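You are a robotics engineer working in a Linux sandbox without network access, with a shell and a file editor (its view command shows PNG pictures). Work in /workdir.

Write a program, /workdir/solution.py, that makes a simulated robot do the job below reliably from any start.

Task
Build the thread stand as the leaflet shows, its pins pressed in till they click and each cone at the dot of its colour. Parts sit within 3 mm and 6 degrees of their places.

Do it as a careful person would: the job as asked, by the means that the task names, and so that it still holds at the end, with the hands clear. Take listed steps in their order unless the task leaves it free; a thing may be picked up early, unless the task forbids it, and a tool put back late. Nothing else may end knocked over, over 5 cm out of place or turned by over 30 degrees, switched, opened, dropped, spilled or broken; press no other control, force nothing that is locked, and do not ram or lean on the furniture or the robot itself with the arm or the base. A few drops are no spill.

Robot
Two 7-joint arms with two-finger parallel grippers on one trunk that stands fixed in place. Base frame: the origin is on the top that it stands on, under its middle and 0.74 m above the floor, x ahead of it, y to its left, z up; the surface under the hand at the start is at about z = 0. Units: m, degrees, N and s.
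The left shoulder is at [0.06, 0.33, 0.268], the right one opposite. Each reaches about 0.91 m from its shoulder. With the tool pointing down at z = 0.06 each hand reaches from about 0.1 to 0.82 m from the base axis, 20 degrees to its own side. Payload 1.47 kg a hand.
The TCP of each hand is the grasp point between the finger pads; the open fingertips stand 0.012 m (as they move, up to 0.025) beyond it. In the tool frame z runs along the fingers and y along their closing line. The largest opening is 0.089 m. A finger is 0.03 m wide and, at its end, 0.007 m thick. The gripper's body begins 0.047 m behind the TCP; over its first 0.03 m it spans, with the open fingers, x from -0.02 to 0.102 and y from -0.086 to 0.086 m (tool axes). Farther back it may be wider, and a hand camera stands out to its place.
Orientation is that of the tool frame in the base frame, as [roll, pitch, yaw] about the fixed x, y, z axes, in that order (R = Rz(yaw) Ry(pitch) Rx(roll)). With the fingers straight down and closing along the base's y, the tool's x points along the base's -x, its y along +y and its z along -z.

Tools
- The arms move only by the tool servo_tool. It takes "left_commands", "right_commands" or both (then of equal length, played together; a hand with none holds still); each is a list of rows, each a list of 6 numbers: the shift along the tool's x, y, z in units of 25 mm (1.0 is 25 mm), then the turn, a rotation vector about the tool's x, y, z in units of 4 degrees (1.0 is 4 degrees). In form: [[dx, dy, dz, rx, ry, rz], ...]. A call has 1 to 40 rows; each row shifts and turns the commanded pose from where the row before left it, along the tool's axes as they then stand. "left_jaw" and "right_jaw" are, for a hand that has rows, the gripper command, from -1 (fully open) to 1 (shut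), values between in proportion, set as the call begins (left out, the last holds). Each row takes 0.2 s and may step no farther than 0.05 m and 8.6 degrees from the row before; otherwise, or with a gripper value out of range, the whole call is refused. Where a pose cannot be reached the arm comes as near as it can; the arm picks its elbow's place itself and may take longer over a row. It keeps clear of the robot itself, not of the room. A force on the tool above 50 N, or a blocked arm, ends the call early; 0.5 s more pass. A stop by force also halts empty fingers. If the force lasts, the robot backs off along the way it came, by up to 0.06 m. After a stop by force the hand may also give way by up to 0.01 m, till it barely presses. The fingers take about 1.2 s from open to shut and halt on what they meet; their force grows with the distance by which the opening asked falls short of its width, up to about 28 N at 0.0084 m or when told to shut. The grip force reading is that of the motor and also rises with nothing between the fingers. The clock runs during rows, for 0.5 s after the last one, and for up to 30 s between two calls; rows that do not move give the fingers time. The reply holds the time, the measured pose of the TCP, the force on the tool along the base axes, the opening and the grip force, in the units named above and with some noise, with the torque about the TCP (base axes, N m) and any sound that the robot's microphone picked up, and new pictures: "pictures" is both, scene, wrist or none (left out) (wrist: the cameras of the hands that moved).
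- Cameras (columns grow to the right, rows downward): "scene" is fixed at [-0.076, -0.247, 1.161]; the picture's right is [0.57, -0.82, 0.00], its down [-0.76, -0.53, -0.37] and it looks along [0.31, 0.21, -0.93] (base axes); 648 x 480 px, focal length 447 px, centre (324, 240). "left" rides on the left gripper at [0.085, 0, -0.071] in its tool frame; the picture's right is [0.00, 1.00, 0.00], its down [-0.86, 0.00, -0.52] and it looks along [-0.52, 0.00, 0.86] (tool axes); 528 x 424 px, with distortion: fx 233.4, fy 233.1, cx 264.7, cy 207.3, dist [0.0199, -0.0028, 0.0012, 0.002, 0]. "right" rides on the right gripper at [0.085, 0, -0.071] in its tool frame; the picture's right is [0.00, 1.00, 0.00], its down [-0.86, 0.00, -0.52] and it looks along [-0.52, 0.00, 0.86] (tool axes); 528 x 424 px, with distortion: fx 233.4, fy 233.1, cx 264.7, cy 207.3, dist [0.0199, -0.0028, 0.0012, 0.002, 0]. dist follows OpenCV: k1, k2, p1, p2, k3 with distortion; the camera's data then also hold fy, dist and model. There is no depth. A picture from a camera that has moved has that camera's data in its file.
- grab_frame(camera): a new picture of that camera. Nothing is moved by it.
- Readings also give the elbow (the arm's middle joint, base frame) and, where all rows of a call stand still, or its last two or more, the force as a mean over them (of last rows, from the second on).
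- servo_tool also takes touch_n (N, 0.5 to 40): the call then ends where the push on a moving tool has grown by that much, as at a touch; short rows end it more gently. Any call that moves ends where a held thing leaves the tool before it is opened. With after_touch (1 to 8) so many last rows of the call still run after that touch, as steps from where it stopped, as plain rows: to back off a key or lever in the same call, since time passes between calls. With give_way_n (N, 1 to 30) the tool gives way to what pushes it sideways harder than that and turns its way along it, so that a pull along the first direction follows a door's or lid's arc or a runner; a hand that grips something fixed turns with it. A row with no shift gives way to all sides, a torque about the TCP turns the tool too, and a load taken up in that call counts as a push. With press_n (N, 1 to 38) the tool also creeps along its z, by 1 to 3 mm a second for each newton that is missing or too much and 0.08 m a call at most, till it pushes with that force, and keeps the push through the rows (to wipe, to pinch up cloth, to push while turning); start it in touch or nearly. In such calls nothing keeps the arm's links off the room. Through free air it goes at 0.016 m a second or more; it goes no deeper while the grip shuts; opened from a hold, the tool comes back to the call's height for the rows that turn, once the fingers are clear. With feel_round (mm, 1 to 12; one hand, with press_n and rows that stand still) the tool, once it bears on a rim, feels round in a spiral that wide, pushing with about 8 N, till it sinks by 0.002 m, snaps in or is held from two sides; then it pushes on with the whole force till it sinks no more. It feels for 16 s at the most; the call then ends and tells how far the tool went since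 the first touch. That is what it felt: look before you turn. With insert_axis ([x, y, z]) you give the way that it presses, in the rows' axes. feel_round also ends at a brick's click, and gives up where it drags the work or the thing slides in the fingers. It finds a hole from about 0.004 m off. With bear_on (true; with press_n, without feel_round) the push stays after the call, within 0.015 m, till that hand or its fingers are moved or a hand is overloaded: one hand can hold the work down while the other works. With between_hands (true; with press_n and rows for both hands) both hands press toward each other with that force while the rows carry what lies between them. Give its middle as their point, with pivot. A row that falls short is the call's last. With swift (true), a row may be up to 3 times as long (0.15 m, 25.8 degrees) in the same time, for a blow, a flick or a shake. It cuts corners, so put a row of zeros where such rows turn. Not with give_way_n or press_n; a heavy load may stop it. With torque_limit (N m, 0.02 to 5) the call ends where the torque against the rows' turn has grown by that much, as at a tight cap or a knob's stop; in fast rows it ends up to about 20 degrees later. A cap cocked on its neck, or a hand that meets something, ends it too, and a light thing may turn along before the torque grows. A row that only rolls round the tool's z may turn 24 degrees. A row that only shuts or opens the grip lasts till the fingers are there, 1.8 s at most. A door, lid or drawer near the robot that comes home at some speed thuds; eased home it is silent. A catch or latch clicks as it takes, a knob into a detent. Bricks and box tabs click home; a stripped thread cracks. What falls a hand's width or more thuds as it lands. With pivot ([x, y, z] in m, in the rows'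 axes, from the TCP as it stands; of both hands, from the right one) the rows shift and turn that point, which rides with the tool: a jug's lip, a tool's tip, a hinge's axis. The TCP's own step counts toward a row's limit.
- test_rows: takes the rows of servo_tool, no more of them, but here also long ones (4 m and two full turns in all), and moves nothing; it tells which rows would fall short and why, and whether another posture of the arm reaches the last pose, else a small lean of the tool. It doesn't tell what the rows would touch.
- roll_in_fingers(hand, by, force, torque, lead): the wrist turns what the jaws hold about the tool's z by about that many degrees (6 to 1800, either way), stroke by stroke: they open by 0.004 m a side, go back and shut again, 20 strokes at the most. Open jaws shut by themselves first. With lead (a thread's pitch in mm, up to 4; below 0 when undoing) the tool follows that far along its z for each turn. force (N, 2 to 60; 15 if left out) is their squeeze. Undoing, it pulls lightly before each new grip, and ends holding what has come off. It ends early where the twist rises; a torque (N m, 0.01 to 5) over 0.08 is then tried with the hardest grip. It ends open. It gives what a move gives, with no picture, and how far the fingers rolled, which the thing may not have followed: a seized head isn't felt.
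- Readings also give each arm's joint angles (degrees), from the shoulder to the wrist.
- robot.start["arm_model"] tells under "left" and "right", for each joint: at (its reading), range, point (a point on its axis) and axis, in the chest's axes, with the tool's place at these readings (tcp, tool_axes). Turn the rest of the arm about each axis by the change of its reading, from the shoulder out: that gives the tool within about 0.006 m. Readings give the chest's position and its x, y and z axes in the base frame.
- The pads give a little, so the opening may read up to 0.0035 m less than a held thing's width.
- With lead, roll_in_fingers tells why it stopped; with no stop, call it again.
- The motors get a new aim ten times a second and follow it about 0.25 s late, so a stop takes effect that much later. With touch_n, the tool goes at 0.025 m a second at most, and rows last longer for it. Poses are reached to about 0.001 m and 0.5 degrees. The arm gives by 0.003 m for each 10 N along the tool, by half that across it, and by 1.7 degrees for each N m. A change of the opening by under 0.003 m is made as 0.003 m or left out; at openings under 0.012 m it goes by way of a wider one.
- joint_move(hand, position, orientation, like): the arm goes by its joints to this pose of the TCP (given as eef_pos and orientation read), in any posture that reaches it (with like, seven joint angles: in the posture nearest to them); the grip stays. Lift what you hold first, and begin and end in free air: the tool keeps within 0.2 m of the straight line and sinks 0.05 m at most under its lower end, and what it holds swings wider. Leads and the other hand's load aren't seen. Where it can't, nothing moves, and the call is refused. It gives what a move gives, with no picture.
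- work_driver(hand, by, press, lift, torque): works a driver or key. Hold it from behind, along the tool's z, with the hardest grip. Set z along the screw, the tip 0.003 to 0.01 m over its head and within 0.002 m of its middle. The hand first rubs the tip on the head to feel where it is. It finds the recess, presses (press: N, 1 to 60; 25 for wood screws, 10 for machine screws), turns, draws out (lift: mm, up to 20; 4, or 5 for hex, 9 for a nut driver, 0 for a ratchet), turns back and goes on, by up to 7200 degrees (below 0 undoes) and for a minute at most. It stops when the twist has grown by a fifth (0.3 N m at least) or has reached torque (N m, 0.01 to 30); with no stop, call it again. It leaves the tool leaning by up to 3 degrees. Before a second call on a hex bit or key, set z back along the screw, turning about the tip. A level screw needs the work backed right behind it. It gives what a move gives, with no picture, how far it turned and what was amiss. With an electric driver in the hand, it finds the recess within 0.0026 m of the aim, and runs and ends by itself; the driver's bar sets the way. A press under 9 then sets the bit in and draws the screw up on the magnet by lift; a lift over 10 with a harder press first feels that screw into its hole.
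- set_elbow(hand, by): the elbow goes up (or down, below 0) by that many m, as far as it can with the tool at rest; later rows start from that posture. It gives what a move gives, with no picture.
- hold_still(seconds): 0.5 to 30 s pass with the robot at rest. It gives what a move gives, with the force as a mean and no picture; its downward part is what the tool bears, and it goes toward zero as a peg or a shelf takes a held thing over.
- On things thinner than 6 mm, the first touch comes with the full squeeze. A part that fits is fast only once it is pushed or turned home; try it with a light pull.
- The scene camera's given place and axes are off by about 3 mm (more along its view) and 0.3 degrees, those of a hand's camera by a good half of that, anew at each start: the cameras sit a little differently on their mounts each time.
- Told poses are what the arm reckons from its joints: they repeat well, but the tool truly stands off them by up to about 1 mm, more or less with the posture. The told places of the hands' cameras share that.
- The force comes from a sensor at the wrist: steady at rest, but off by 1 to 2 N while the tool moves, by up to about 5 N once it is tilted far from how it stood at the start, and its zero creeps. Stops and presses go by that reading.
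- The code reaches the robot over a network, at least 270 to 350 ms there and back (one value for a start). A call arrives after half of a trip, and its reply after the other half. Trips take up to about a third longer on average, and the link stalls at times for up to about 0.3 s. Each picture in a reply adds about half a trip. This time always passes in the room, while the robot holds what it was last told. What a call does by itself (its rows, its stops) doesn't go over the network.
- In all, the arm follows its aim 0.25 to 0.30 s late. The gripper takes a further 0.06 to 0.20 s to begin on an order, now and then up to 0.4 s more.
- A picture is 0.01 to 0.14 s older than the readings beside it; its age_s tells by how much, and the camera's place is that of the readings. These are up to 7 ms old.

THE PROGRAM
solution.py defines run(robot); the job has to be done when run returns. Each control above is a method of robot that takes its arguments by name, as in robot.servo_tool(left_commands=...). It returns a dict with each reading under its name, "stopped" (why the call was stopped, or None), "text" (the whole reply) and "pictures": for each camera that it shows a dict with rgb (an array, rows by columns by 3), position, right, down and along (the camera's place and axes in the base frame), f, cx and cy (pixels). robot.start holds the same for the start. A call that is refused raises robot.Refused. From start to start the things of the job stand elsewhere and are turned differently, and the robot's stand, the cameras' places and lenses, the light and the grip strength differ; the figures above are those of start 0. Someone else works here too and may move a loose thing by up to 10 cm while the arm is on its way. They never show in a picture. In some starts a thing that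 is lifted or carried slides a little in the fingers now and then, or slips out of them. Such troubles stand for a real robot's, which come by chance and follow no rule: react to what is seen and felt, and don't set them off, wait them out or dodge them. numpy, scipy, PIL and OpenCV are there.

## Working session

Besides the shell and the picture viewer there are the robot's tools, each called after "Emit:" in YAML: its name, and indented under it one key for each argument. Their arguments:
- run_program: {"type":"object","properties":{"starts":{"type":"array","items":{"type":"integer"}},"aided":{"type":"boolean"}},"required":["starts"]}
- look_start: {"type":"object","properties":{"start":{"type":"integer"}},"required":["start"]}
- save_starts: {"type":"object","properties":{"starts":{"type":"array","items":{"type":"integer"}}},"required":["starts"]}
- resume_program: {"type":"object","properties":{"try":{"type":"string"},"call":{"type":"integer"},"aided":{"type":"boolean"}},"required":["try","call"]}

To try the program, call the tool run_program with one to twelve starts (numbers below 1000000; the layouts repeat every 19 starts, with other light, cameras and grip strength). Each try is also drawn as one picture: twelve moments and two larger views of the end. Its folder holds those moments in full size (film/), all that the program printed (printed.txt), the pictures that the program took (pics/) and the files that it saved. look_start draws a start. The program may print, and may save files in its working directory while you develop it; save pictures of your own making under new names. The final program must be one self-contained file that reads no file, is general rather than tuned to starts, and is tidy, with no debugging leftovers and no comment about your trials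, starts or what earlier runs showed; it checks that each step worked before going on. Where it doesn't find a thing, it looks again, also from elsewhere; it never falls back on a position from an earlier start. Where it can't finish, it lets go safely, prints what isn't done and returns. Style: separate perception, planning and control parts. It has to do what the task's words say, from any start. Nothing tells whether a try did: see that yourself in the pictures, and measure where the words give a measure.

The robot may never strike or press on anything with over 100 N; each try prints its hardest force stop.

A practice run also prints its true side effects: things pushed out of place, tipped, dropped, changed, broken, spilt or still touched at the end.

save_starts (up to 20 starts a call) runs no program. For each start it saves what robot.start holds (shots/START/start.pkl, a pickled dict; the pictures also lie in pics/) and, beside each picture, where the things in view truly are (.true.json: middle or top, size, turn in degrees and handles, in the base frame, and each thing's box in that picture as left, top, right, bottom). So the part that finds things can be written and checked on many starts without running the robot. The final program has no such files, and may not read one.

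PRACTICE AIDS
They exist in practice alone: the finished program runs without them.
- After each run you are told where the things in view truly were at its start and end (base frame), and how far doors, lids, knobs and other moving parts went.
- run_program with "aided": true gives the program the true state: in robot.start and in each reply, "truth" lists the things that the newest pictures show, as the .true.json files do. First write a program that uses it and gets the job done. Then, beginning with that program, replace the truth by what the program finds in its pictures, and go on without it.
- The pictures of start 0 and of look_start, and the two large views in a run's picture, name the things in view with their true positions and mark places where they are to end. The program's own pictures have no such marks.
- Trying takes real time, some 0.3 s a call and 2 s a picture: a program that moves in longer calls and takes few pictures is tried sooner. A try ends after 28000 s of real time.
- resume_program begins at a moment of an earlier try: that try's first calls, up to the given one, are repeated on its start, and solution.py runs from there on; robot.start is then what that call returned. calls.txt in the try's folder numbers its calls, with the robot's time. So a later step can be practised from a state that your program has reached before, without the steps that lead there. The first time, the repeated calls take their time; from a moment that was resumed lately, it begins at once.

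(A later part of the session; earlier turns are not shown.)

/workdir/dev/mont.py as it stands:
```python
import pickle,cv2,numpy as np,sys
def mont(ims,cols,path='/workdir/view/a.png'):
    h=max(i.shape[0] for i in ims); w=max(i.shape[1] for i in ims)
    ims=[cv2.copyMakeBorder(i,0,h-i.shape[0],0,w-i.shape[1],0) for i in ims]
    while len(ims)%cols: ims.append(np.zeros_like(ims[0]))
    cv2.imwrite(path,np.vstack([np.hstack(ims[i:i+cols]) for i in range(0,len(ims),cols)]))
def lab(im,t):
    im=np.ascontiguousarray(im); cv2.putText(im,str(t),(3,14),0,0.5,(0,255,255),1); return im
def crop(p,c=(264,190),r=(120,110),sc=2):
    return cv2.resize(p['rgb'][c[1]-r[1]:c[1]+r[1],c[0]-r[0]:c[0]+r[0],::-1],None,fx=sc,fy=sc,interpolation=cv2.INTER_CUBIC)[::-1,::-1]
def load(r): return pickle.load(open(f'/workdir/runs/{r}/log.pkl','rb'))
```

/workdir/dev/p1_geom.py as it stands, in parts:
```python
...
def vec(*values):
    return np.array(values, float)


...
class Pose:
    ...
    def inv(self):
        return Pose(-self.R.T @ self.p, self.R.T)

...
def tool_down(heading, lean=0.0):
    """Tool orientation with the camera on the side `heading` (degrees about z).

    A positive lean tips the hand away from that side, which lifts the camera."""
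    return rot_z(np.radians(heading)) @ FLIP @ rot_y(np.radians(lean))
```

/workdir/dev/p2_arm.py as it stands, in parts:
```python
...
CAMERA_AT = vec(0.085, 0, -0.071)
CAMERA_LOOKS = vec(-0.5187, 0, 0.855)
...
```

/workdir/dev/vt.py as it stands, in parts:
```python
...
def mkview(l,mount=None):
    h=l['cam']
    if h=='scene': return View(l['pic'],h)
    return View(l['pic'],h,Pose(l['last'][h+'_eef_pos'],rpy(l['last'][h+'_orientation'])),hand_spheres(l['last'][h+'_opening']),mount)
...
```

Emit:
run_program:
  starts: [19,20,21,22,23,25,27,28,29,31,32,34]
  aided: true

```text
start 19: the program ran to its end; ended at 91 s after 59 calls; force stops 0; side effects: none; picture: runs/010_start19/film.png
truly, at the start (base frame, m): thread stand base middle [0.245, -0.028, 0.024], turned -18.0 degrees; felt pad middle [0.245, 0.32, 0.013], turned -90.0 degrees; cone holder middle [0.42, 0.365, 0.029], turned -90.0 degrees; felt pad middle [0.245, 0.21, 0.013], turned -90.0 degrees; cone holder middle [0.42, 0.298, 0.029], turned -90.0 degrees; green overlocking cone middle [0.375, -0.415, 0.064], turned -90.0 degrees; felt pad middle [0.333, 0.32, 0.013], turned -90.0 degrees; cone holder middle [0.474, 0.454, 0.02], turned -111.0 degrees; red overlocking cone middle [0.265, -0.315, 0.064], turned -90.0 degrees; felt pad middle [0.333, 0.21, 0.013], turned -90.0 degrees; cone holder middle [0.42, 0.164, 0.029], turned -90.0 degrees; yellow overlocking cone middle [0.378, -0.345, 0.064], turned 93.0 degrees; guide mast middle [0.49, -0.385, 0.109], turned -90.0 degrees; thread guide middle [0.266, -0.526, 0.022], turned 18.0 degrees; spool pin middle [0.5, 0.365, 0.057], turned -90.0 degrees; spool pin middle [0.5, 0.298, 0.057], turned -90.0 degrees
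truly, at the end (base frame, m): thread stand base middle [0.245, -0.028, 0.024], turned -18.0 degrees; felt pad middle [0.245, 0.32, 0.013], turned -90.0 degrees; cone holder middle [0.42, 0.365, 0.029], turned -90.0 degrees; blue overlocking cone middle [0.142, -0.42, 0.022], turned -79.0 degrees; felt pad middle [0.245, 0.21, 0.013], turned -90.0 degrees; cone holder middle [0.42, 0.298, 0.029], turned -90.0 degrees; green overlocking cone middle [0.375, -0.415, 0.064], turned -90.0 degrees; felt pad middle [0.333, 0.32, 0.013], turned -90.0 degrees; cone holder middle [0.474, 0.454, 0.02], turned -111.0 degrees; red overlocking cone middle [0.265, -0.315, 0.064], turned -90.0 degrees; felt pad middle [0.333, 0.21, 0.013], turned -90.0 degrees; cone holder middle [0.42, 0.164, 0.029], turned -90.0 degrees; yellow overlocking cone middle [0.378, -0.345, 0.064], turned 93.0 degrees; guide mast middle [0.49, -0.385, 0.109], turned -90.0 degrees; thread guide middle [0.266, -0.526, 0.022], turned 18.0 degrees; spool pin middle [0.5, 0.365, 0.057], turned -90.0 degrees
calib right [-1.23 -0.3   0.33  0.    0.   -5.22  0.85  2.53  1.52 -0.08  2.73  0.1 ] 0.24
calib left [-0.84 -0.75 -0.26  0.    0.   -8.2   0.48 -0.54 -6.95 -4.45 -0.09 -0.64] 0.29

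start 20: the program ran to its end; ended at 94 s after 59 calls; force stops 0; side effects: none; picture: runs/010_start20/film.png
truly, at the start (base frame, m): thread stand base middle [0.302, -0.102, 0.024], turned -17.0 degrees; felt pad middle [0.245, 0.27, 0.013], turned -90.0 degrees; cone holder middle [0.42, 0.315, 0.029], turned -90.0 degrees; blue overlocking cone middle [0.2, -0.485, 0.064], turned -161.0 degrees; felt pad middle [0.245, 0.16, 0.013], turned -90.0 degrees; cone holder middle [0.42, 0.248, 0.029], turned -90.0 degrees; green overlocking cone middle [0.345, -0.502, 0.064], turned 37.0 degrees; felt pad middle [0.333, 0.27, 0.013], turned -90.0 degrees; cone holder middle [0.47, 0.414, 0.02], turned -160.0 degrees; red overlocking cone middle [0.23, -0.367, 0.064], turned -47.0 degrees; felt pad middle [0.333, 0.16, 0.013], turned -90.0 degrees; cone holder middle [0.42, 0.114, 0.029], turned -90.0 degrees; yellow overlocking cone middle [0.387, -0.391, 0.064], turned 0.0 degrees; guide mast middle [0.481, -0.434, 0.109], turned -88.0 degrees; thread guide middle [0.338, -0.587, 0.022], turned 174.0 degrees; spool pin middle [0.5, 0.315, 0.057], turned -90.0 degrees
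truly, at the end (base frame, m): thread stand base middle [0.302, -0.102, 0.024], turned -17.0 degrees; felt pad middle [0.245, 0.27, 0.013], turned -90.0 degrees; cone holder middle [0.42, 0.315, 0.029], turned -90.0 degrees; blue overlocking cone middle [0.2, -0.485, 0.064], turned -161.0 degrees; felt pad middle [0.245, 0.16, 0.013], turned -90.0 degrees; cone holder middle [0.42, 0.248, 0.029], turned -90.0 degrees; green overlocking cone middle [0.345, -0.502, 0.064], turned 37.0 degrees; felt pad middle [0.333, 0.27, 0.013], turned -90.0 degrees; cone holder middle [0.47, 0.414, 0.02], turned -160.0 degrees; red overlocking cone middle [0.23, -0.367, 0.064], turned -47.0 degrees; felt pad middle [0.333, 0.16, 0.013], turned -90.0 degrees; cone holder middle [0.42, 0.114, 0.029], turned -90.0 degrees; yellow overlocking cone middle [0.387, -0.391, 0.064], turned 0.0 degrees; guide mast middle [0.481, -0.434, 0.109], turned -88.0 degrees; thread guide middle [0.338, -0.587, 0.022], turned 174.0 degrees; spool pin middle [0.5, 0.315, 0.057], turned -90.0 degrees
calib right [-0.01  0.04  0.43  0.    0.   -1.89  0.52  1.06 -0.22 -1.71  1.07 -2.98] 0.28
calib left [ 0.18  0.43  0.39  0.    0.   -2.23  2.14 -0.43 -1.33  1.59  0.97 -2.32] 0.17

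start 21: the program ran to its end; ended at 81 s after 59 calls; force stops 0; side effects: none; picture: runs/010_start21/film.png
truly, at the start (base frame, m): thread stand base middle [0.282, -0.069, 0.024], turned 139.0 degrees; felt pad middle [0.245, 0.32, 0.013], turned -90.0 degrees; cone holder middle [0.42, 0.365, 0.029], turned -90.0 degrees; blue overlocking cone middle [0.205, -0.422, 0.064], turned 26.0 degrees; felt pad middle [0.245, 0.21, 0.013], turned -90.0 degrees; cone holder middle [0.494, 0.461, 0.02], turned -133.0 degrees; green overlocking cone middle [0.329, -0.419, 0.064], turned -59.0 degrees; felt pad middle [0.333, 0.32, 0.013], turned -90.0 degrees; cone holder middle [0.42, 0.231, 0.029], turned -90.0 degrees; red overlocking cone middle [0.256, -0.314, 0.064], turned -89.0 degrees; felt pad middle [0.333, 0.21, 0.013], turned -90.0 degrees; cone holder middle [0.42, 0.164, 0.029], turned -90.0 degrees; yellow overlocking cone middle [0.389, -0.329, 0.064], turned -136.0 degrees; guide mast middle [0.482, -0.38, 0.109], turned -89.0 degrees; thread guide middle [0.301, -0.59, 0.013], turned 9.0 degrees; spool pin middle [0.5, 0.365, 0.057], turned -90.0 degrees
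truly, at the end (base frame, m): thread stand base middle [0.282, -0.069, 0.024], turned 139.0 degrees; felt pad middle [0.245, 0.32, 0.013], turned -90.0 degrees; cone holder middle [0.42, 0.365, 0.029], turned -90.0 degrees; blue overlocking cone middle [0.205, -0.422, 0.064], turned 26.0 degrees; felt pad middle [0.245, 0.21, 0.013], turned -90.0 degrees; cone holder middle [0.494, 0.461, 0.02], turned -133.0 degrees; green overlocking cone middle [0.329, -0.419, 0.064], turned -59.0 degrees; felt pad middle [0.333, 0.32, 0.013], turned -90.0 degrees; cone holder middle [0.42, 0.231, 0.029], turned -90.0 degrees; red overlocking cone middle [0.256, -0.314, 0.064], turned -89.0 degrees; felt pad middle [0.333, 0.21, 0.013], turned -90.0 degrees; cone holder middle [0.42, 0.164, 0.029], turned -90.0 degrees; yellow overlocking cone middle [0.389, -0.329, 0.064], turned -136.0 degrees; guide mast middle [0.482, -0.38, 0.109], turned -89.0 degrees; thread guide middle [0.301, -0.59, 0.013], turned 9.0 degrees; spool pin middle [0.5, 0.365, 0.057], turned -90.0 degrees
calib right [ 1.050e+00 -6.300e-01  4.400e-01  0.000e+00  0.000e+00  1.232e+01
 -1.000e-02 -6.500e-01 -5.000e-01  2.200e-01 -1.080e+00 -6.970e+00] 0.23
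calib left [ 1.58  0.29  0.29  0.    0.   10.7   0.77 -0.49  1.83 -2.91 -1.88 -1.66] 0.12

start 22: the program ran to its end; ended at 93 s after 59 calls; force stops 0; side effects: none; picture: runs/010_start22/film.png
truly, at the start (base frame, m): thread stand base middle [0.276, -0.054, 0.024], turned -19.0 degrees; felt pad middle [0.195, 0.27, 0.013], turned -90.0 degrees; cone holder middle [0.377, 0.407, 0.02], turned 1.0 degrees; felt pad middle [0.195, 0.16, 0.013], turned -90.0 degrees; cone holder middle [0.37, 0.248, 0.029], turned -90.0 degrees; green overlocking cone middle [0.295, -0.474, 0.064], turned 6.0 degrees; felt pad middle [0.283, 0.27, 0.013], turned -90.0 degrees; cone holder middle [0.37, 0.181, 0.029], turned -90.0 degrees; red overlocking cone middle [0.215, -0.365, 0.064], turned -90.0 degrees; felt pad middle [0.283, 0.16, 0.013], turned -90.0 degrees; cone holder middle [0.37, 0.114, 0.029], turned -90.0 degrees; yellow overlocking cone middle [0.31, -0.374, 0.064], turned 3.0 degrees; guide mast middle [0.44, -0.435, 0.109], turned -90.0 degrees; thread guide middle [0.315, -0.556, 0.023], turned 0.0 degrees; spool pin middle [0.45, 0.315, 0.057], turned -90.0 degrees; spool pin middle [0.45, 0.248, 0.057], turned -90.0 degrees
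truly, at the end (base frame, m): thread stand base middle [0.276, -0.054, 0.024], turned -19.0 degrees; felt pad middle [0.195, 0.27, 0.013], turned -90.0 degrees; cone holder middle [0.377, 0.407, 0.02], turned 1.0 degrees; blue overlocking cone middle [0.108, -0.449, 0.055], turned 94.0 degrees; felt pad middle [0.195, 0.16, 0.013], turned -90.0 degrees; cone holder middle [0.37, 0.248, 0.029], turned -90.0 degrees; green overlocking cone middle [0.295, -0.474, 0.064], turned 6.0 degrees; felt pad middle [0.283, 0.27, 0.013], turned -90.0 degrees; cone holder middle [0.37, 0.181, 0.029], turned -90.0 degrees; red overlocking cone middle [0.215, -0.365, 0.064], turned -90.0 degrees; felt pad middle [0.283, 0.16, 0.013], turned -90.0 degrees; cone holder middle [0.37, 0.114, 0.029], turned -90.0 degrees; yellow overlocking cone middle [0.31, -0.374, 0.064], turned 3.0 degrees; guide mast middle [0.44, -0.435, 0.109], turned -90.0 degrees; thread guide middle [0.315, -0.556, 0.023], turned 0.0 degrees; spool pin middle [0.45, 0.315, 0.057], turned -90.0 degrees
calib right [ 0.29 -1.37  0.3   0.    0.   10.4  -0.76 -0.81  0.78 -3.97  0.2  -4.68] 0.2
calib left [ 0.94 -0.98  0.9   0.    0.   10.02 -0.36  0.13  4.22 -3.54  3.83 -2.75] 0.25

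start 23: the program ran to its end; ended at 85 s after 59 calls; force stops 0; side effects: none; picture: runs/010_start23/film.png
truly, at the start (base frame, m): thread stand base middle [0.283, 0.1, 0.024], turned -27.0 degrees; felt pad middle [0.245, 0.52, 0.013], turned -90.0 degrees; cone holder middle [0.491, 0.648, 0.02], turned 57.0 degrees; blue overlocking cone middle [0.116, -0.177, 0.055], turned 108.0 degrees; felt pad middle [0.245, 0.41, 0.013], turned -90.0 degrees; cone holder middle [0.42, 0.498, 0.029], turned -90.0 degrees; green overlocking cone middle [0.375, -0.215, 0.064], turned -90.0 degrees; felt pad middle [0.333, 0.52, 0.013], turned -90.0 degrees; cone holder middle [0.42, 0.431, 0.029], turned -90.0 degrees; red overlocking cone middle [0.234, -0.11, 0.064], turned 77.0 degrees; felt pad middle [0.333, 0.41, 0.013], turned -90.0 degrees; cone holder middle [0.42, 0.364, 0.029], turned -90.0 degrees; yellow overlocking cone middle [0.3, -0.193, 0.064], turned 94.0 degrees; guide mast middle [0.49, -0.185, 0.109], turned -90.0 degrees; thread guide middle [0.365, -0.306, 0.023], turned 0.0 degrees; spool pin middle [0.5, 0.565, 0.057], turned -90.0 degrees
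truly, at the end (base frame, m): thread stand base middle [0.283, 0.1, 0.024], turned -27.0 degrees; felt pad middle [0.245, 0.52, 0.013], turned -90.0 degrees; cone holder middle [0.491, 0.648, 0.02], turned 57.0 degrees; blue overlocking cone middle [0.116, -0.177, 0.055], turned 108.0 degrees; felt pad middle [0.245, 0.41, 0.013], turned -90.0 degrees; cone holder middle [0.42, 0.498, 0.029], turned -90.0 degrees; green overlocking cone middle [0.375, -0.215, 0.064], turned -90.0 degrees; felt pad middle [0.333, 0.52, 0.013], turned -90.0 degrees; cone holder middle [0.42, 0.431, 0.029], turned -90.0 degrees; red overlocking cone middle [0.234, -0.11, 0.064], turned 77.0 degrees; felt pad middle [0.333, 0.41, 0.013], turned -90.0 degrees; cone holder middle [0.42, 0.364, 0.029], turned -90.0 degrees; yellow overlocking cone middle [0.3, -0.193, 0.064], turned 94.0 degrees; guide mast middle [0.49, -0.185, 0.109], turned -90.0 degrees; thread guide middle [0.365, -0.306, 0.023], turned 0.0 degrees; spool pin middle [0.5, 0.498, 0.057], turned -90.0 degrees
jm dev 14.9 None [ 90.   3. -16.  47. -34.  46. 106.] [ 76.   3.  -1.  47. -35.  46. 107.]
calib right [-0.05  0.62  0.61  0.    0.   -5.66 -0.4   0.71 -0.27  0.25  0.74 -1.93] 0.16
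calib left [ 0.35  1.06  0.28  0.    0.   -6.88 -0.63  1.7   2.4   1.82 -1.65 -0.94] 0.12

start 25: the program ran to its end; ended at 92 s after 59 calls; force stops 0; side effects: none; picture: runs/010_start25/film.png
truly, at the start (base frame, m): thread stand base middle [0.278, -0.123, 0.024], turned 79.0 degrees; felt pad middle [0.245, 0.27, 0.013], turned -90.0 degrees; cone holder middle [0.42, 0.315, 0.029], turned -90.0 degrees; felt pad middle [0.245, 0.16, 0.013], turned -90.0 degrees; cone holder middle [0.42, 0.248, 0.029], turned -90.0 degrees; green overlocking cone middle [0.308, -0.47, 0.064], turned 109.0 degrees; felt pad middle [0.333, 0.27, 0.013], turned -90.0 degrees; cone holder middle [0.428, 0.399, 0.02], turned 160.0 degrees; red overlocking cone middle [0.265, -0.365, 0.064], turned -90.0 degrees; felt pad middle [0.333, 0.16, 0.013], turned -90.0 degrees; cone holder middle [0.42, 0.114, 0.029], turned -90.0 degrees; yellow overlocking cone middle [0.396, -0.414, 0.064], turned -13.0 degrees; guide mast middle [0.49, -0.435, 0.109], turned -90.0 degrees; thread guide middle [0.365, -0.556, 0.023], turned 0.0 degrees; spool pin middle [0.5, 0.315, 0.057], turned -90.0 degrees; spool pin middle [0.5, 0.248, 0.057], turned -90.0 degrees
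truly, at the end (base frame, m): thread stand base middle [0.278, -0.123, 0.024], turned 79.0 degrees; felt pad middle [0.245, 0.27, 0.013], turned -90.0 degrees; cone holder middle [0.42, 0.315, 0.029], turned -90.0 degrees; blue overlocking cone middle [0.104, -0.479, 0.055], turned 7.0 degrees; felt pad middle [0.245, 0.16, 0.013], turned -90.0 degrees; cone holder middle [0.42, 0.248, 0.029], turned -90.0 degrees; green overlocking cone middle [0.308, -0.47, 0.064], turned 109.0 degrees; felt pad middle [0.333, 0.27, 0.013], turned -90.0 degrees; cone holder middle [0.428, 0.399, 0.02], turned 160.0 degrees; red overlocking cone middle [0.265, -0.365, 0.064], turned -90.0 degrees; felt pad middle [0.333, 0.16, 0.013], turned -90.0 degrees; cone holder middle [0.42, 0.114, 0.029], turned -90.0 degrees; yellow overlocking cone middle [0.396, -0.414, 0.064], turned -13.0 degrees; guide mast middle [0.49, -0.435, 0.109], turned -90.0 degrees; thread guide middle [0.365, -0.556, 0.023], turned 0.0 degrees; spool pin middle [0.5, 0.315, 0.057], turned -90.0 degrees
calib right [ 0.14  0.07 -0.32  0.    0.   -3.25 -1.79 -2.24  1.06  1.17  0.98  1.1 ] 0.15
calib left [-0.07 -0.25  0.03  0.    0.    0.71  0.82 -0.54  0.81 -0.39  1.39 -0.25] 0.19

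start 27: the program ran to its end; ended at 83 s after 59 calls; force stops 0; side effects: none; picture: runs/010_start27/film.png
truly, at the start (base frame, m): thread stand base middle [0.294, 0.09, 0.024], turned 160.0 degrees; felt pad middle [0.245, 0.52, 0.013], turned -90.0 degrees; cone holder middle [0.438, 0.634, 0.02], turned -2.0 degrees; blue overlocking cone middle [0.086, -0.166, 0.055], turned 67.0 degrees; felt pad middle [0.245, 0.41, 0.013], turned -90.0 degrees; cone holder middle [0.42, 0.498, 0.029], turned -90.0 degrees; green overlocking cone middle [0.293, -0.244, 0.064], turned -3.0 degrees; felt pad middle [0.333, 0.52, 0.013], turned -90.0 degrees; cone holder middle [0.42, 0.431, 0.029], turned -90.0 degrees; red overlocking cone middle [0.265, -0.115, 0.064], turned -90.0 degrees; felt pad middle [0.333, 0.41, 0.013], turned -90.0 degrees; cone holder middle [0.42, 0.364, 0.029], turned -90.0 degrees; yellow overlocking cone middle [0.374, -0.168, 0.064], turned -165.0 degrees; guide mast middle [0.49, -0.185, 0.109], turned -90.0 degrees; thread guide middle [0.365, -0.306, 0.023], turned 0.0 degrees; spool pin middle [0.5, 0.565, 0.057], turned -90.0 degrees
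truly, at the end (base frame, m): thread stand base middle [0.294, 0.09, 0.024], turned 160.0 degrees; felt pad middle [0.245, 0.52, 0.013], turned -90.0 degrees; cone holder middle [0.438, 0.634, 0.02], turned -2.0 degrees; blue overlocking cone middle [0.086, -0.166, 0.055], turned 67.0 degrees; felt pad middle [0.245, 0.41, 0.013], turned -90.0 degrees; cone holder middle [0.42, 0.498, 0.029], turned -90.0 degrees; green overlocking cone middle [0.293, -0.244, 0.064], turned -3.0 degrees; felt pad middle [0.333, 0.52, 0.013], turned -90.0 degrees; cone holder middle [0.42, 0.431, 0.029], turned -90.0 degrees; red overlocking cone middle [0.265, -0.115, 0.064], turned -90.0 degrees; felt pad middle [0.333, 0.41, 0.013], turned -90.0 degrees; cone holder middle [0.42, 0.364, 0.029], turned -90.0 degrees; yellow overlocking cone middle [0.374, -0.168, 0.064], turned -165.0 degrees; guide mast middle [0.49, -0.185, 0.109], turned -90.0 degrees; thread guide middle [0.365, -0.306, 0.023], turned 0.0 degrees; spool pin middle [0.5, 0.565, 0.057], turned -90.0 degrees
calib right [-0.11 -1.05  0.88  0.    0.    3.27 -1.39  2.24  1.34 -3.89  1.81  2.5 ] 0.16
calib left [-0.53 -0.37  0.22  0.    0.    3.13  0.43  0.21 -1.7  -0.93 -0.36  1.52] 0.13

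start 28: the program ran to its end; ended at 78 s after 59 calls; force stops 0; side effects: none; picture: runs/010_start28/film.png
truly, at the start (base frame, m): thread stand base middle [0.304, 0.101, 0.024], turned 150.0 degrees; felt pad middle [0.245, 0.52, 0.013], turned -90.0 degrees; cone holder middle [0.455, 0.663, 0.02], turned 150.0 degrees; blue overlocking cone middle [0.109, -0.162, 0.055], turned -82.0 degrees; felt pad middle [0.245, 0.41, 0.013], turned -90.0 degrees; cone holder middle [0.42, 0.498, 0.029], turned -90.0 degrees; green overlocking cone middle [0.348, -0.218, 0.064], turned 98.0 degrees; felt pad middle [0.333, 0.52, 0.013], turned -90.0 degrees; cone holder middle [0.42, 0.431, 0.029], turned -90.0 degrees; red overlocking cone middle [0.265, -0.115, 0.064], turned -90.0 degrees; felt pad middle [0.333, 0.41, 0.013], turned -90.0 degrees; cone holder middle [0.42, 0.364, 0.029], turned -90.0 degrees; yellow overlocking cone middle [0.375, -0.115, 0.064], turned -90.0 degrees; guide mast middle [0.49, -0.185, 0.109], turned -90.0 degrees; thread guide middle [0.318, -0.334, 0.022], turned 156.0 degrees; spool pin middle [0.5, 0.565, 0.057], turned -90.0 degrees
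truly, at the end (base frame, m): thread stand base middle [0.304, 0.101, 0.024], turned 150.0 degrees; felt pad middle [0.245, 0.52, 0.013], turned -90.0 degrees; cone holder middle [0.455, 0.663, 0.02], turned 150.0 degrees; blue overlocking cone middle [0.109, -0.162, 0.055], turned -82.0 degrees; felt pad middle [0.245, 0.41, 0.013], turned -90.0 degrees; cone holder middle [0.42, 0.498, 0.029], turned -90.0 degrees; green overlocking cone middle [0.348, -0.218, 0.064], turned 98.0 degrees; felt pad middle [0.333, 0.52, 0.013], turned -90.0 degrees; cone holder middle [0.42, 0.431, 0.029], turned -90.0 degrees; red overlocking cone middle [0.265, -0.115, 0.064], turned -90.0 degrees; felt pad middle [0.333, 0.41, 0.013], turned -90.0 degrees; cone holder middle [0.42, 0.364, 0.029], turned -90.0 degrees; yellow overlocking cone middle [0.375, -0.115, 0.064], turned -90.0 degrees; guide mast middle [0.49, -0.185, 0.109], turned -90.0 degrees; thread guide middle [0.318, -0.334, 0.022], turned 156.0 degrees; spool pin middle [0.5, 0.565, 0.057], turned -90.0 degrees
calib right [-1.38  0.53  0.69  0.    0.    6.76  0.27 -0.28 -2.36  1.93  0.61  1.37] 0.12
calib left [-0.98  0.04  0.48  0.    0.   10.25  1.01  0.29  1.46 -1.23  0.64 -2.34] 0.25

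start 29: the program ran to its end; ended at 92 s after 60 calls; force stops 0; side effects: none; picture: runs/010_start29/film.png
truly, at the start (base frame, m): thread stand base middle [0.254, -0.017, 0.024], turned -150.0 degrees; felt pad middle [0.195, 0.37, 0.013], turned -90.0 degrees; cone holder middle [0.442, 0.54, 0.02], turned 70.0 degrees; blue overlocking cone middle [0.201, -0.393, 0.064], turned 175.0 degrees; felt pad middle [0.195, 0.26, 0.013], turned -90.0 degrees; cone holder middle [0.37, 0.348, 0.029], turned -90.0 degrees; green overlocking cone middle [0.288, -0.382, 0.064], turned 29.0 degrees; felt pad middle [0.283, 0.37, 0.013], turned -90.0 degrees; cone holder middle [0.367, 0.497, 0.02], turned 133.0 degrees; red overlocking cone middle [0.175, -0.264, 0.064], turned -28.0 degrees; felt pad middle [0.283, 0.26, 0.013], turned -90.0 degrees; cone holder middle [0.37, 0.214, 0.029], turned -90.0 degrees; yellow overlocking cone middle [0.331, -0.28, 0.064], turned -41.0 degrees; guide mast middle [0.436, -0.339, 0.109], turned -91.0 degrees; thread guide middle [0.309, -0.458, 0.023], turned -1.0 degrees; spool pin middle [0.45, 0.415, 0.057], turned -90.0 degrees
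truly, at the end (base frame, m): thread stand base middle [0.254, -0.017, 0.024], turned -150.0 degrees; felt pad middle [0.195, 0.37, 0.013], turned -90.0 degrees; cone holder middle [0.442, 0.54, 0.02], turned 70.0 degrees; blue overlocking cone middle [0.201, -0.393, 0.064], turned 175.0 degrees; felt pad middle [0.195, 0.26, 0.013], turned -90.0 degrees; cone holder middle [0.37, 0.348, 0.029], turned -90.0 degrees; green overlocking cone middle [0.288, -0.382, 0.064], turned 29.0 degrees; felt pad middle [0.283, 0.37, 0.013], turned -90.0 degrees; cone holder middle [0.367, 0.497, 0.02], turned 133.0 degrees; red overlocking cone middle [0.175, -0.264, 0.064], turned -28.0 degrees; felt pad middle [0.283, 0.26, 0.013], turned -90.0 degrees; cone holder middle [0.37, 0.214, 0.029], turned -90.0 degrees; yellow overlocking cone middle [0.331, -0.28, 0.064], turned -41.0 degrees; guide mast middle [0.436, -0.339, 0.109], turned -91.0 degrees; thread guide middle [0.309, -0.458, 0.023], turned -1.0 degrees; spool pin middle [0.45, 0.415, 0.057], turned -90.0 degrees
calib right [-0.57  0.81 -0.1   0.    0.    2.2  -1.66  0.73 -2.59 -3.7  -1.07 -6.2 ] 0.2
calib left [-0.55  0.92  0.06  0.    0.   -3.17 -1.22  0.88  2.44  0.82  2.25 -1.28] 0.2

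start 31: the program ran to its end; ended at 88 s after 58 calls; force stops 0; side effects: none; picture: runs/010_start31/film.png
truly, at the start (base frame, m): thread stand base middle [0.274, -0.051, 0.024], turned -164.0 degrees; felt pad middle [0.195, 0.37, 0.013], turned -90.0 degrees; cone holder middle [0.392, 0.494, 0.02], turned -148.0 degrees; blue overlocking cone middle [0.17, -0.332, 0.064], turned 0.0 degrees; felt pad middle [0.195, 0.26, 0.013], turned -90.0 degrees; cone holder middle [0.37, 0.348, 0.029], turned -90.0 degrees; green overlocking cone middle [0.288, -0.365, 0.064], turned 8.0 degrees; felt pad middle [0.283, 0.37, 0.013], turned -90.0 degrees; cone holder middle [0.37, 0.281, 0.029], turned -90.0 degrees; red overlocking cone middle [0.215, -0.261, 0.064], turned -89.0 degrees; felt pad middle [0.283, 0.26, 0.013], turned -90.0 degrees; cone holder middle [0.37, 0.214, 0.029], turned -90.0 degrees; yellow overlocking cone middle [0.356, -0.259, 0.064], turned -151.0 degrees; guide mast middle [0.441, -0.327, 0.109], turned -89.0 degrees; thread guide middle [0.318, -0.45, 0.023], turned 1.0 degrees; spool pin middle [0.45, 0.415, 0.057], turned -90.0 degrees
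truly, at the end (base frame, m): thread stand base middle [0.274, -0.051, 0.024], turned -164.0 degrees; felt pad middle [0.195, 0.37, 0.013], turned -90.0 degrees; cone holder middle [0.392, 0.494, 0.02], turned -148.0 degrees; blue overlocking cone middle [0.17, -0.332, 0.064], turned 0.0 degrees; felt pad middle [0.195, 0.26, 0.013], turned -90.0 degrees; cone holder middle [0.37, 0.348, 0.029], turned -90.0 degrees; green overlocking cone middle [0.288, -0.365, 0.064], turned 8.0 degrees; felt pad middle [0.283, 0.37, 0.013], turned -90.0 degrees; cone holder middle [0.37, 0.281, 0.029], turned -90.0 degrees; red overlocking cone middle [0.215, -0.261, 0.064], turned -89.0 degrees; felt pad middle [0.283, 0.26, 0.013], turned -90.0 degrees; cone holder middle [0.37, 0.214, 0.029], turned -90.0 degrees; yellow overlocking cone middle [0.356, -0.259, 0.064], turned -151.0 degrees; guide mast middle [0.441, -0.327, 0.109], turned -89.0 degrees; thread guide middle [0.318, -0.45, 0.023], turned 1.0 degrees; spool pin middle [0.45, 0.415, 0.057], turned -90.0 degrees
calib right [ 0.48  1.21  0.56  0.    0.   -6.46  0.1  -1.04  2.13 -3.25 -0.87  2.37] 0.19
calib left [ 1.57  0.55  0.32  0.    0.    0.21 -0.31 -0.3  -3.39 -2.41 -0.58  0.32] 0.29

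start 32: the program ran to its end; ended at 93 s after 60 calls; force stops 0; side effects: none; picture: runs/010_start32/film.png
truly, at the start (base frame, m): thread stand base middle [0.31, -0.17, 0.024], turned -90.0 degrees; felt pad middle [0.245, 0.22, 0.013], turned -90.0 degrees; cone holder middle [0.421, 0.351, 0.02], turned -51.0 degrees; blue overlocking cone middle [0.099, -0.497, 0.055], turned -132.0 degrees; felt pad middle [0.245, 0.11, 0.013], turned -90.0 degrees; cone holder middle [0.42, 0.198, 0.029], turned -90.0 degrees; green overlocking cone middle [0.325, -0.52, 0.064], turned 3.0 degrees; felt pad middle [0.333, 0.22, 0.013], turned -90.0 degrees; cone holder middle [0.42, 0.131, 0.029], turned -90.0 degrees; red overlocking cone middle [0.227, -0.401, 0.064], turned -68.0 degrees; felt pad middle [0.333, 0.11, 0.013], turned -90.0 degrees; cone holder middle [0.42, 0.064, 0.029], turned -90.0 degrees; yellow overlocking cone middle [0.349, -0.416, 0.064], turned -148.0 degrees; guide mast middle [0.49, -0.485, 0.109], turned -90.0 degrees; thread guide middle [0.365, -0.606, 0.023], turned 0.0 degrees; spool pin middle [0.5, 0.265, 0.057], turned -90.0 degrees
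truly, at the end (base frame, m): thread stand base middle [0.31, -0.17, 0.024], turned -90.0 degrees; felt pad middle [0.245, 0.22, 0.013], turned -90.0 degrees; cone holder middle [0.421, 0.351, 0.02], turned -51.0 degrees; blue overlocking cone middle [0.099, -0.497, 0.055], turned -132.0 degrees; felt pad middle [0.245, 0.11, 0.013], turned -90.0 degrees; cone holder middle [0.42, 0.198, 0.029], turned -90.0 degrees; green overlocking cone middle [0.325, -0.52, 0.064], turned 3.0 degrees; felt pad middle [0.333, 0.22, 0.013], turned -90.0 degrees; cone holder middle [0.42, 0.131, 0.029], turned -90.0 degrees; red overlocking cone middle [0.227, -0.401, 0.064], turned -68.0 degrees; felt pad middle [0.333, 0.11, 0.013], turned -90.0 degrees; cone holder middle [0.42, 0.064, 0.029], turned -90.0 degrees; yellow overlocking cone middle [0.349, -0.416, 0.064], turned -148.0 degrees; guide mast middle [0.49, -0.485, 0.109], turned -90.0 degrees; thread guide middle [0.365, -0.606, 0.023], turned 0.0 degrees; spool pin middle [0.5, 0.265, 0.057], turned -90.0 degrees
calib right [-0.42  0.85  0.12  0.    0.    5.93  0.81 -0.48 -1.09  2.84  1.12 -3.03] 0.28
calib left [-0.61 -0.77 -1.22  0.    0.   -8.96 -0.47 -0.33  2.46 -6.65 -0.92  0.12] 0.35

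start 34: the program ran to its end; ended at 87 s after 59 calls; force stops 0; side effects: none; picture: runs/010_start34/film.png
truly, at the start (base frame, m): thread stand base middle [0.293, 0.103, 0.024], turned 171.0 degrees; felt pad middle [0.245, 0.52, 0.013], turned -90.0 degrees; cone holder middle [0.461, 0.662, 0.02], turned 76.0 degrees; felt pad middle [0.245, 0.41, 0.013], turned -90.0 degrees; cone holder middle [0.42, 0.498, 0.029], turned -90.0 degrees; green overlocking cone middle [0.375, -0.215, 0.064], turned -90.0 degrees; felt pad middle [0.333, 0.52, 0.013], turned -90.0 degrees; cone holder middle [0.42, 0.431, 0.029], turned -90.0 degrees; red overlocking cone middle [0.18, -0.002, 0.022], turned 84.0 degrees; felt pad middle [0.333, 0.41, 0.013], turned -90.0 degrees; cone holder middle [0.42, 0.364, 0.029], turned -90.0 degrees; yellow overlocking cone middle [0.395, -0.095, 0.064], turned 131.0 degrees; guide mast middle [0.49, -0.185, 0.109], turned -90.0 degrees; thread guide middle [0.365, -0.306, 0.023], turned 0.0 degrees; spool pin middle [0.5, 0.565, 0.057], turned -90.0 degrees; spool pin middle [0.5, 0.498, 0.057], turned -90.0 degrees
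truly, at the end (base frame, m): thread stand base middle [0.293, 0.103, 0.024], turned 171.0 degrees; felt pad middle [0.245, 0.52, 0.013], turned -90.0 degrees; cone holder middle [0.461, 0.662, 0.02], turned 76.0 degrees; blue overlocking cone middle [0.091, -0.181, 0.055], turned 112.0 degrees; felt pad middle [0.245, 0.41, 0.013], turned -90.0 degrees; cone holder middle [0.42, 0.498, 0.029], turned -90.0 degrees; green overlocking cone middle [0.375, -0.215, 0.064], turned -90.0 degrees; felt pad middle [0.333, 0.52, 0.013], turned -90.0 degrees; cone holder middle [0.42, 0.431, 0.029], turned -90.0 degrees; red overlocking cone middle [0.18, -0.002, 0.022], turned 84.0 degrees; felt pad middle [0.333, 0.41, 0.013], turned -90.0 degrees; cone holder middle [0.42, 0.364, 0.029], turned -90.0 degrees; yellow overlocking cone middle [0.395, -0.095, 0.064], turned 131.0 degrees; guide mast middle [0.49, -0.185, 0.109], turned -90.0 degrees; thread guide middle [0.365, -0.306, 0.023], turned 0.0 degrees; spool pin middle [0.5, 0.565, 0.057], turned -90.0 degrees
calib right [-0.28  0.44 -0.66  0.    0.    7.71  0.22 -1.13  1.2  -1.25  0.35 -2.78] 0.17
calib left [-0.36 -0.04  0.28  0.    0.    1.13  1.26 -1.22  1.49 -1.22 -1.23  4.85] 0.23
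```

```bash
cd /workdir; cat runs/010_start19/servo.txt; head -12 runs/010_start22/servo.txt; du -sh runs; df -h /workdir | tail -1
```

```text
[0.73, 0.23, 0.32, 0.0, 0.0, 0.0]
[0.73, 0.23, 0.32, 0.0, 0.0, 0.0]
[0.73, 0.23, 0.32, 0.0, 0.0, 0.0]
[0.73, 0.23, 0.32, 0.0, 0.0, 0.0]
[0.66, 0.18, 0.28, 0.0, 0.0, 0.0]
[0.66, 0.18, 0.28, 0.0, 0.0, 0.0]
[0.73, 0.23, 0.32, 0.0, 0.0, 0.0]
[1.94, 0.94, -0.46, 0.1, -0.0, -0.0]
[1.43, 0.3, -40.67, 0.1, -0.0, -0.0]
[1.65, 0.9, 0.29, -0.1, 0.0, -0.0]
[1.48, 0.98, -40.4, 0.2, 0.0, -0.0]
[1.21, 0.48, 0.38, -0.1, 0.0, -0.0]

[-0.72, -1.2, -0.55, -0.05, 0.0, 0.09]
[-0.63, -1.2, -0.5, 0.0, 0.0, 0.0]
[-0.63, -1.2, -0.5, 0.0, 0.0, 0.0]
[-0.58, -1.2, -0.58, 0.0, 0.0, 0.0]
[-0.58, -1.2, -0.58, 0.0, 0.0, 0.0]
[-0.12, -1.2, -1.35, 0.0, 0.0, 0.0]
[0.63, -1.2, -0.67, 0.0, 0.0, 0.0]
[0.55, -1.2, -0.72, 0.0, 0.0, 0.0]
[0.99, -1.37, -41.05, -0.15, 0.0, 0.09]
[1.12, -1.2, -1.08, 0.0, 0.0, 0.0]
[0.57, -0.87, -40.95, -0.1, 0.0, -0.0]
[0.34, -0.5, -0.96, 0.0, 0.0, 0.0]

[-1.5, -0.15, -0.79, 0.0, 0.0, 0.0]
[-1.43, -0.15, -0.63, 0.0, 0.0, 0.0]
[-1.38, -0.15, -0.72, 0.0, 0.0, 0.0]
[-1.38, -0.15, -0.72, 0.0, 0.0, 0.0]
[-1.38, -0.15, -0.72, 0.0, 0.0, 0.0]
[-0.61, 0.56, -0.37, 0.0, 0.0, 0.0]
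[-0.72, 0.49, -0.32, 0.0, 0.0, 0.0]
[-0.01, -0.21, -0.12, 0.0, 0.0, 0.0]
[-0.13, -0.39, -40.18, -0.05, 0.0, 0.09]
[-0.07, -0.42, -0.16, 0.1, -0.0, 0.0]
[-0.09, 0.1, -40.39, -0.05, 0.0, 0.09]
[-0.07, -0.28, -0.16, 0.1, -0.0, 0.0]
451M	runs
/dev/vda        252G  1.9G   80G   3% /
```

```bash
cd /workdir; cat > /tmp/a.py <<'E'
exec(open('/workdir/dev/vt.py').read())
import ast
for s,(dx,dy) in {19:(0,0),20:(0,-.05),21:(0,0),22:(-.05,-.05),23:(0,.2),25:(0,-.05),27:(0,.2),28:(0,.2)}.items():
    l=load(f'010_start{s}')[-1]; v=mkview(l); T=v.tool
    want=vec(0.415+dx,0.215+dy,0)-0.34*T.R@CAMERA_LOOKS*0
    hd=round(np.degrees(np.arctan2(-T.R[0,1]*-1,-T.R[1,1]))/15)*15
    R=min((tool_down(h,31) for h in range(0,360,15)),key=lambda R:np.abs(R-T.R).sum())
    P=vec(0.415+dx,0.215+dy,0)-0.34*R@CAMERA_LOOKS-R@CAMERA_AT
    first=ast.literal_eval(open(f'/workdir/runs/010_start{s}/servo.txt').readline())
    print(s,'asked-measured',(T.inv()@P*1e3).round(2),'first zero row',first[:3])
print(load('009_start7')[-3]['last']['text'])
E
python3 /tmp/a.py
```

```text
19 asked-measured [0.35 0.5  0.25] first zero row [0.73, 0.23, 0.32]
20 asked-measured [0.24 0.73 0.41] first zero row [0.59, 0.9, 0.47]
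21 asked-measured [ 0.24 -0.05  0.06] first zero row [0.04, 0.09, 0.03]
22 asked-measured [-1.25  0.14 -0.49] first zero row [-1.5, -0.15, -0.79]
23 asked-measured [-1.1  -0.16 -1.09] first zero row [-0.68, -0.12, -1.22]
25 asked-measured [1.52 1.93 1.19] first zero row [1.42, 1.4, 1.21]
27 asked-measured [ 0.1  -0.13 -0.14] first zero row [0.0, 0.0, 0.0]
28 asked-measured [ 0.45  0.4  -0.05] first zero row [0.19, 0.05, 0.11]
time: 119.4
left_eef_pos: [0.2442, 0.0964, 0.2815]
left_orientation: [179.9, 34.9, 92.5]
left_force: [-0.1, -0.1, 0.4]
left_wrist_torque: [0.02, -0.02, 0.03]
left_opening: 0.0889
left_grip_force: 0.0
left_joint angles: [36.1, -58.7, -2.0, 161.4, 30.2, 58.4, 115.5]
left_elbow: [-0.119, 0.4628, 0.4652]
right_eef_pos: [0.2483, 0.0222, 0.238]
right_orientation: [-179.7, -0.3, 22.4]
right_force: [-0.1, 0.7, 0.5]
right_wrist_torque: [-0.08, -0.01, 0.01]
right_opening: 0.0247
right_grip_force: 27.9
right_joint angles: [36.2, -15.5, 23.6, 130.1, 6.9, 63.9, 33.8]
right_elbow: [0.0221, -0.332, 0.563]
right joints allow a turn about the tool's z of: [180.0, -210.0]
chest position: [-0.0001, -0.0, 0.268]
chest axes: [[1.0, 0.0, 0.0], [0.0, 1.0, 0.0], [0.0, 0.0, 1.0]]
head pan, tilt: [-2.4, 62.0]
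stopped in row 8 (right hand): the force on the tool changed by as much as was asked; the commanded pose now lies on the row's line, as far along as the tool got
```

```bash
cd /workdir
python3 - <<'E'
import pickle,numpy as np
L=pickle.load(open('/workdir/runs/010_start19/log.pkl','rb')); p=L[4]['pic']; print({k:v for k,v in p.items() if k!='rgb'})
E
cat > /tmp/a.py <<'E'
exec(open('/workdir/dev/vt.py').read())
L=load('007_start5'); N={}
for l in L: N.setdefault(l['name'],[]).append(l)
def cr(l,c,r,sc):
    im=l['pic']['rgb'][c[1]-r[1]:c[1]+r[1],c[0]-r[0]:c[0]+r[0],::-1]
    return lab(cv2.resize((255*(im/255)**0.7).astype(np.uint8),None,fx=sc,fy=sc,interpolation=cv2.INTER_CUBIC),l['name'])
ims=[cr(N['pin pre'][1],(264,210),(50,80),5),cr(N['pin hover'][1],(264,260),(50,80),5),cr(N['pin done'][1],(264,200),(50,80),5),cr(N['holder hover'][1],(264,250),(50,80),5)]
mont(ims,4)
ims=[lab(N[n][k]['pic']['rgb'][...,::-1].copy(),n) for n,k in (('pin hover',2),('pad pre',0),('pad hover',1),('pad done',1),('holder pre',1),('holder hover',2),('holder done',2),('cone pre',0),('cone hover',0),('cone done',0),('all',0),('pin pre',0))]
mont(ims,4,'/workdir/view/b.png')
E
python3 /tmp/a.py
```

```text
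{'position': array([ 0.2987, -0.2975,  0.45  ]), 'right': array([ 0.5   ,  0.8661, -0.0035]), 'down': array([ 0.8661, -0.5   ,  0.0027]), 'along': array([ 5.0e-04, -4.4e-03, -1.0e+00]), 'f': 233.4, 'cx': 264.7, 'cy': 207.3, 'fy': 233.1, 'dist': array([ 0.0199, -0.0028,  0.0012,  0.002 ,  0.    ]), 'model': 'radial', 'age_s': 0.04}
```

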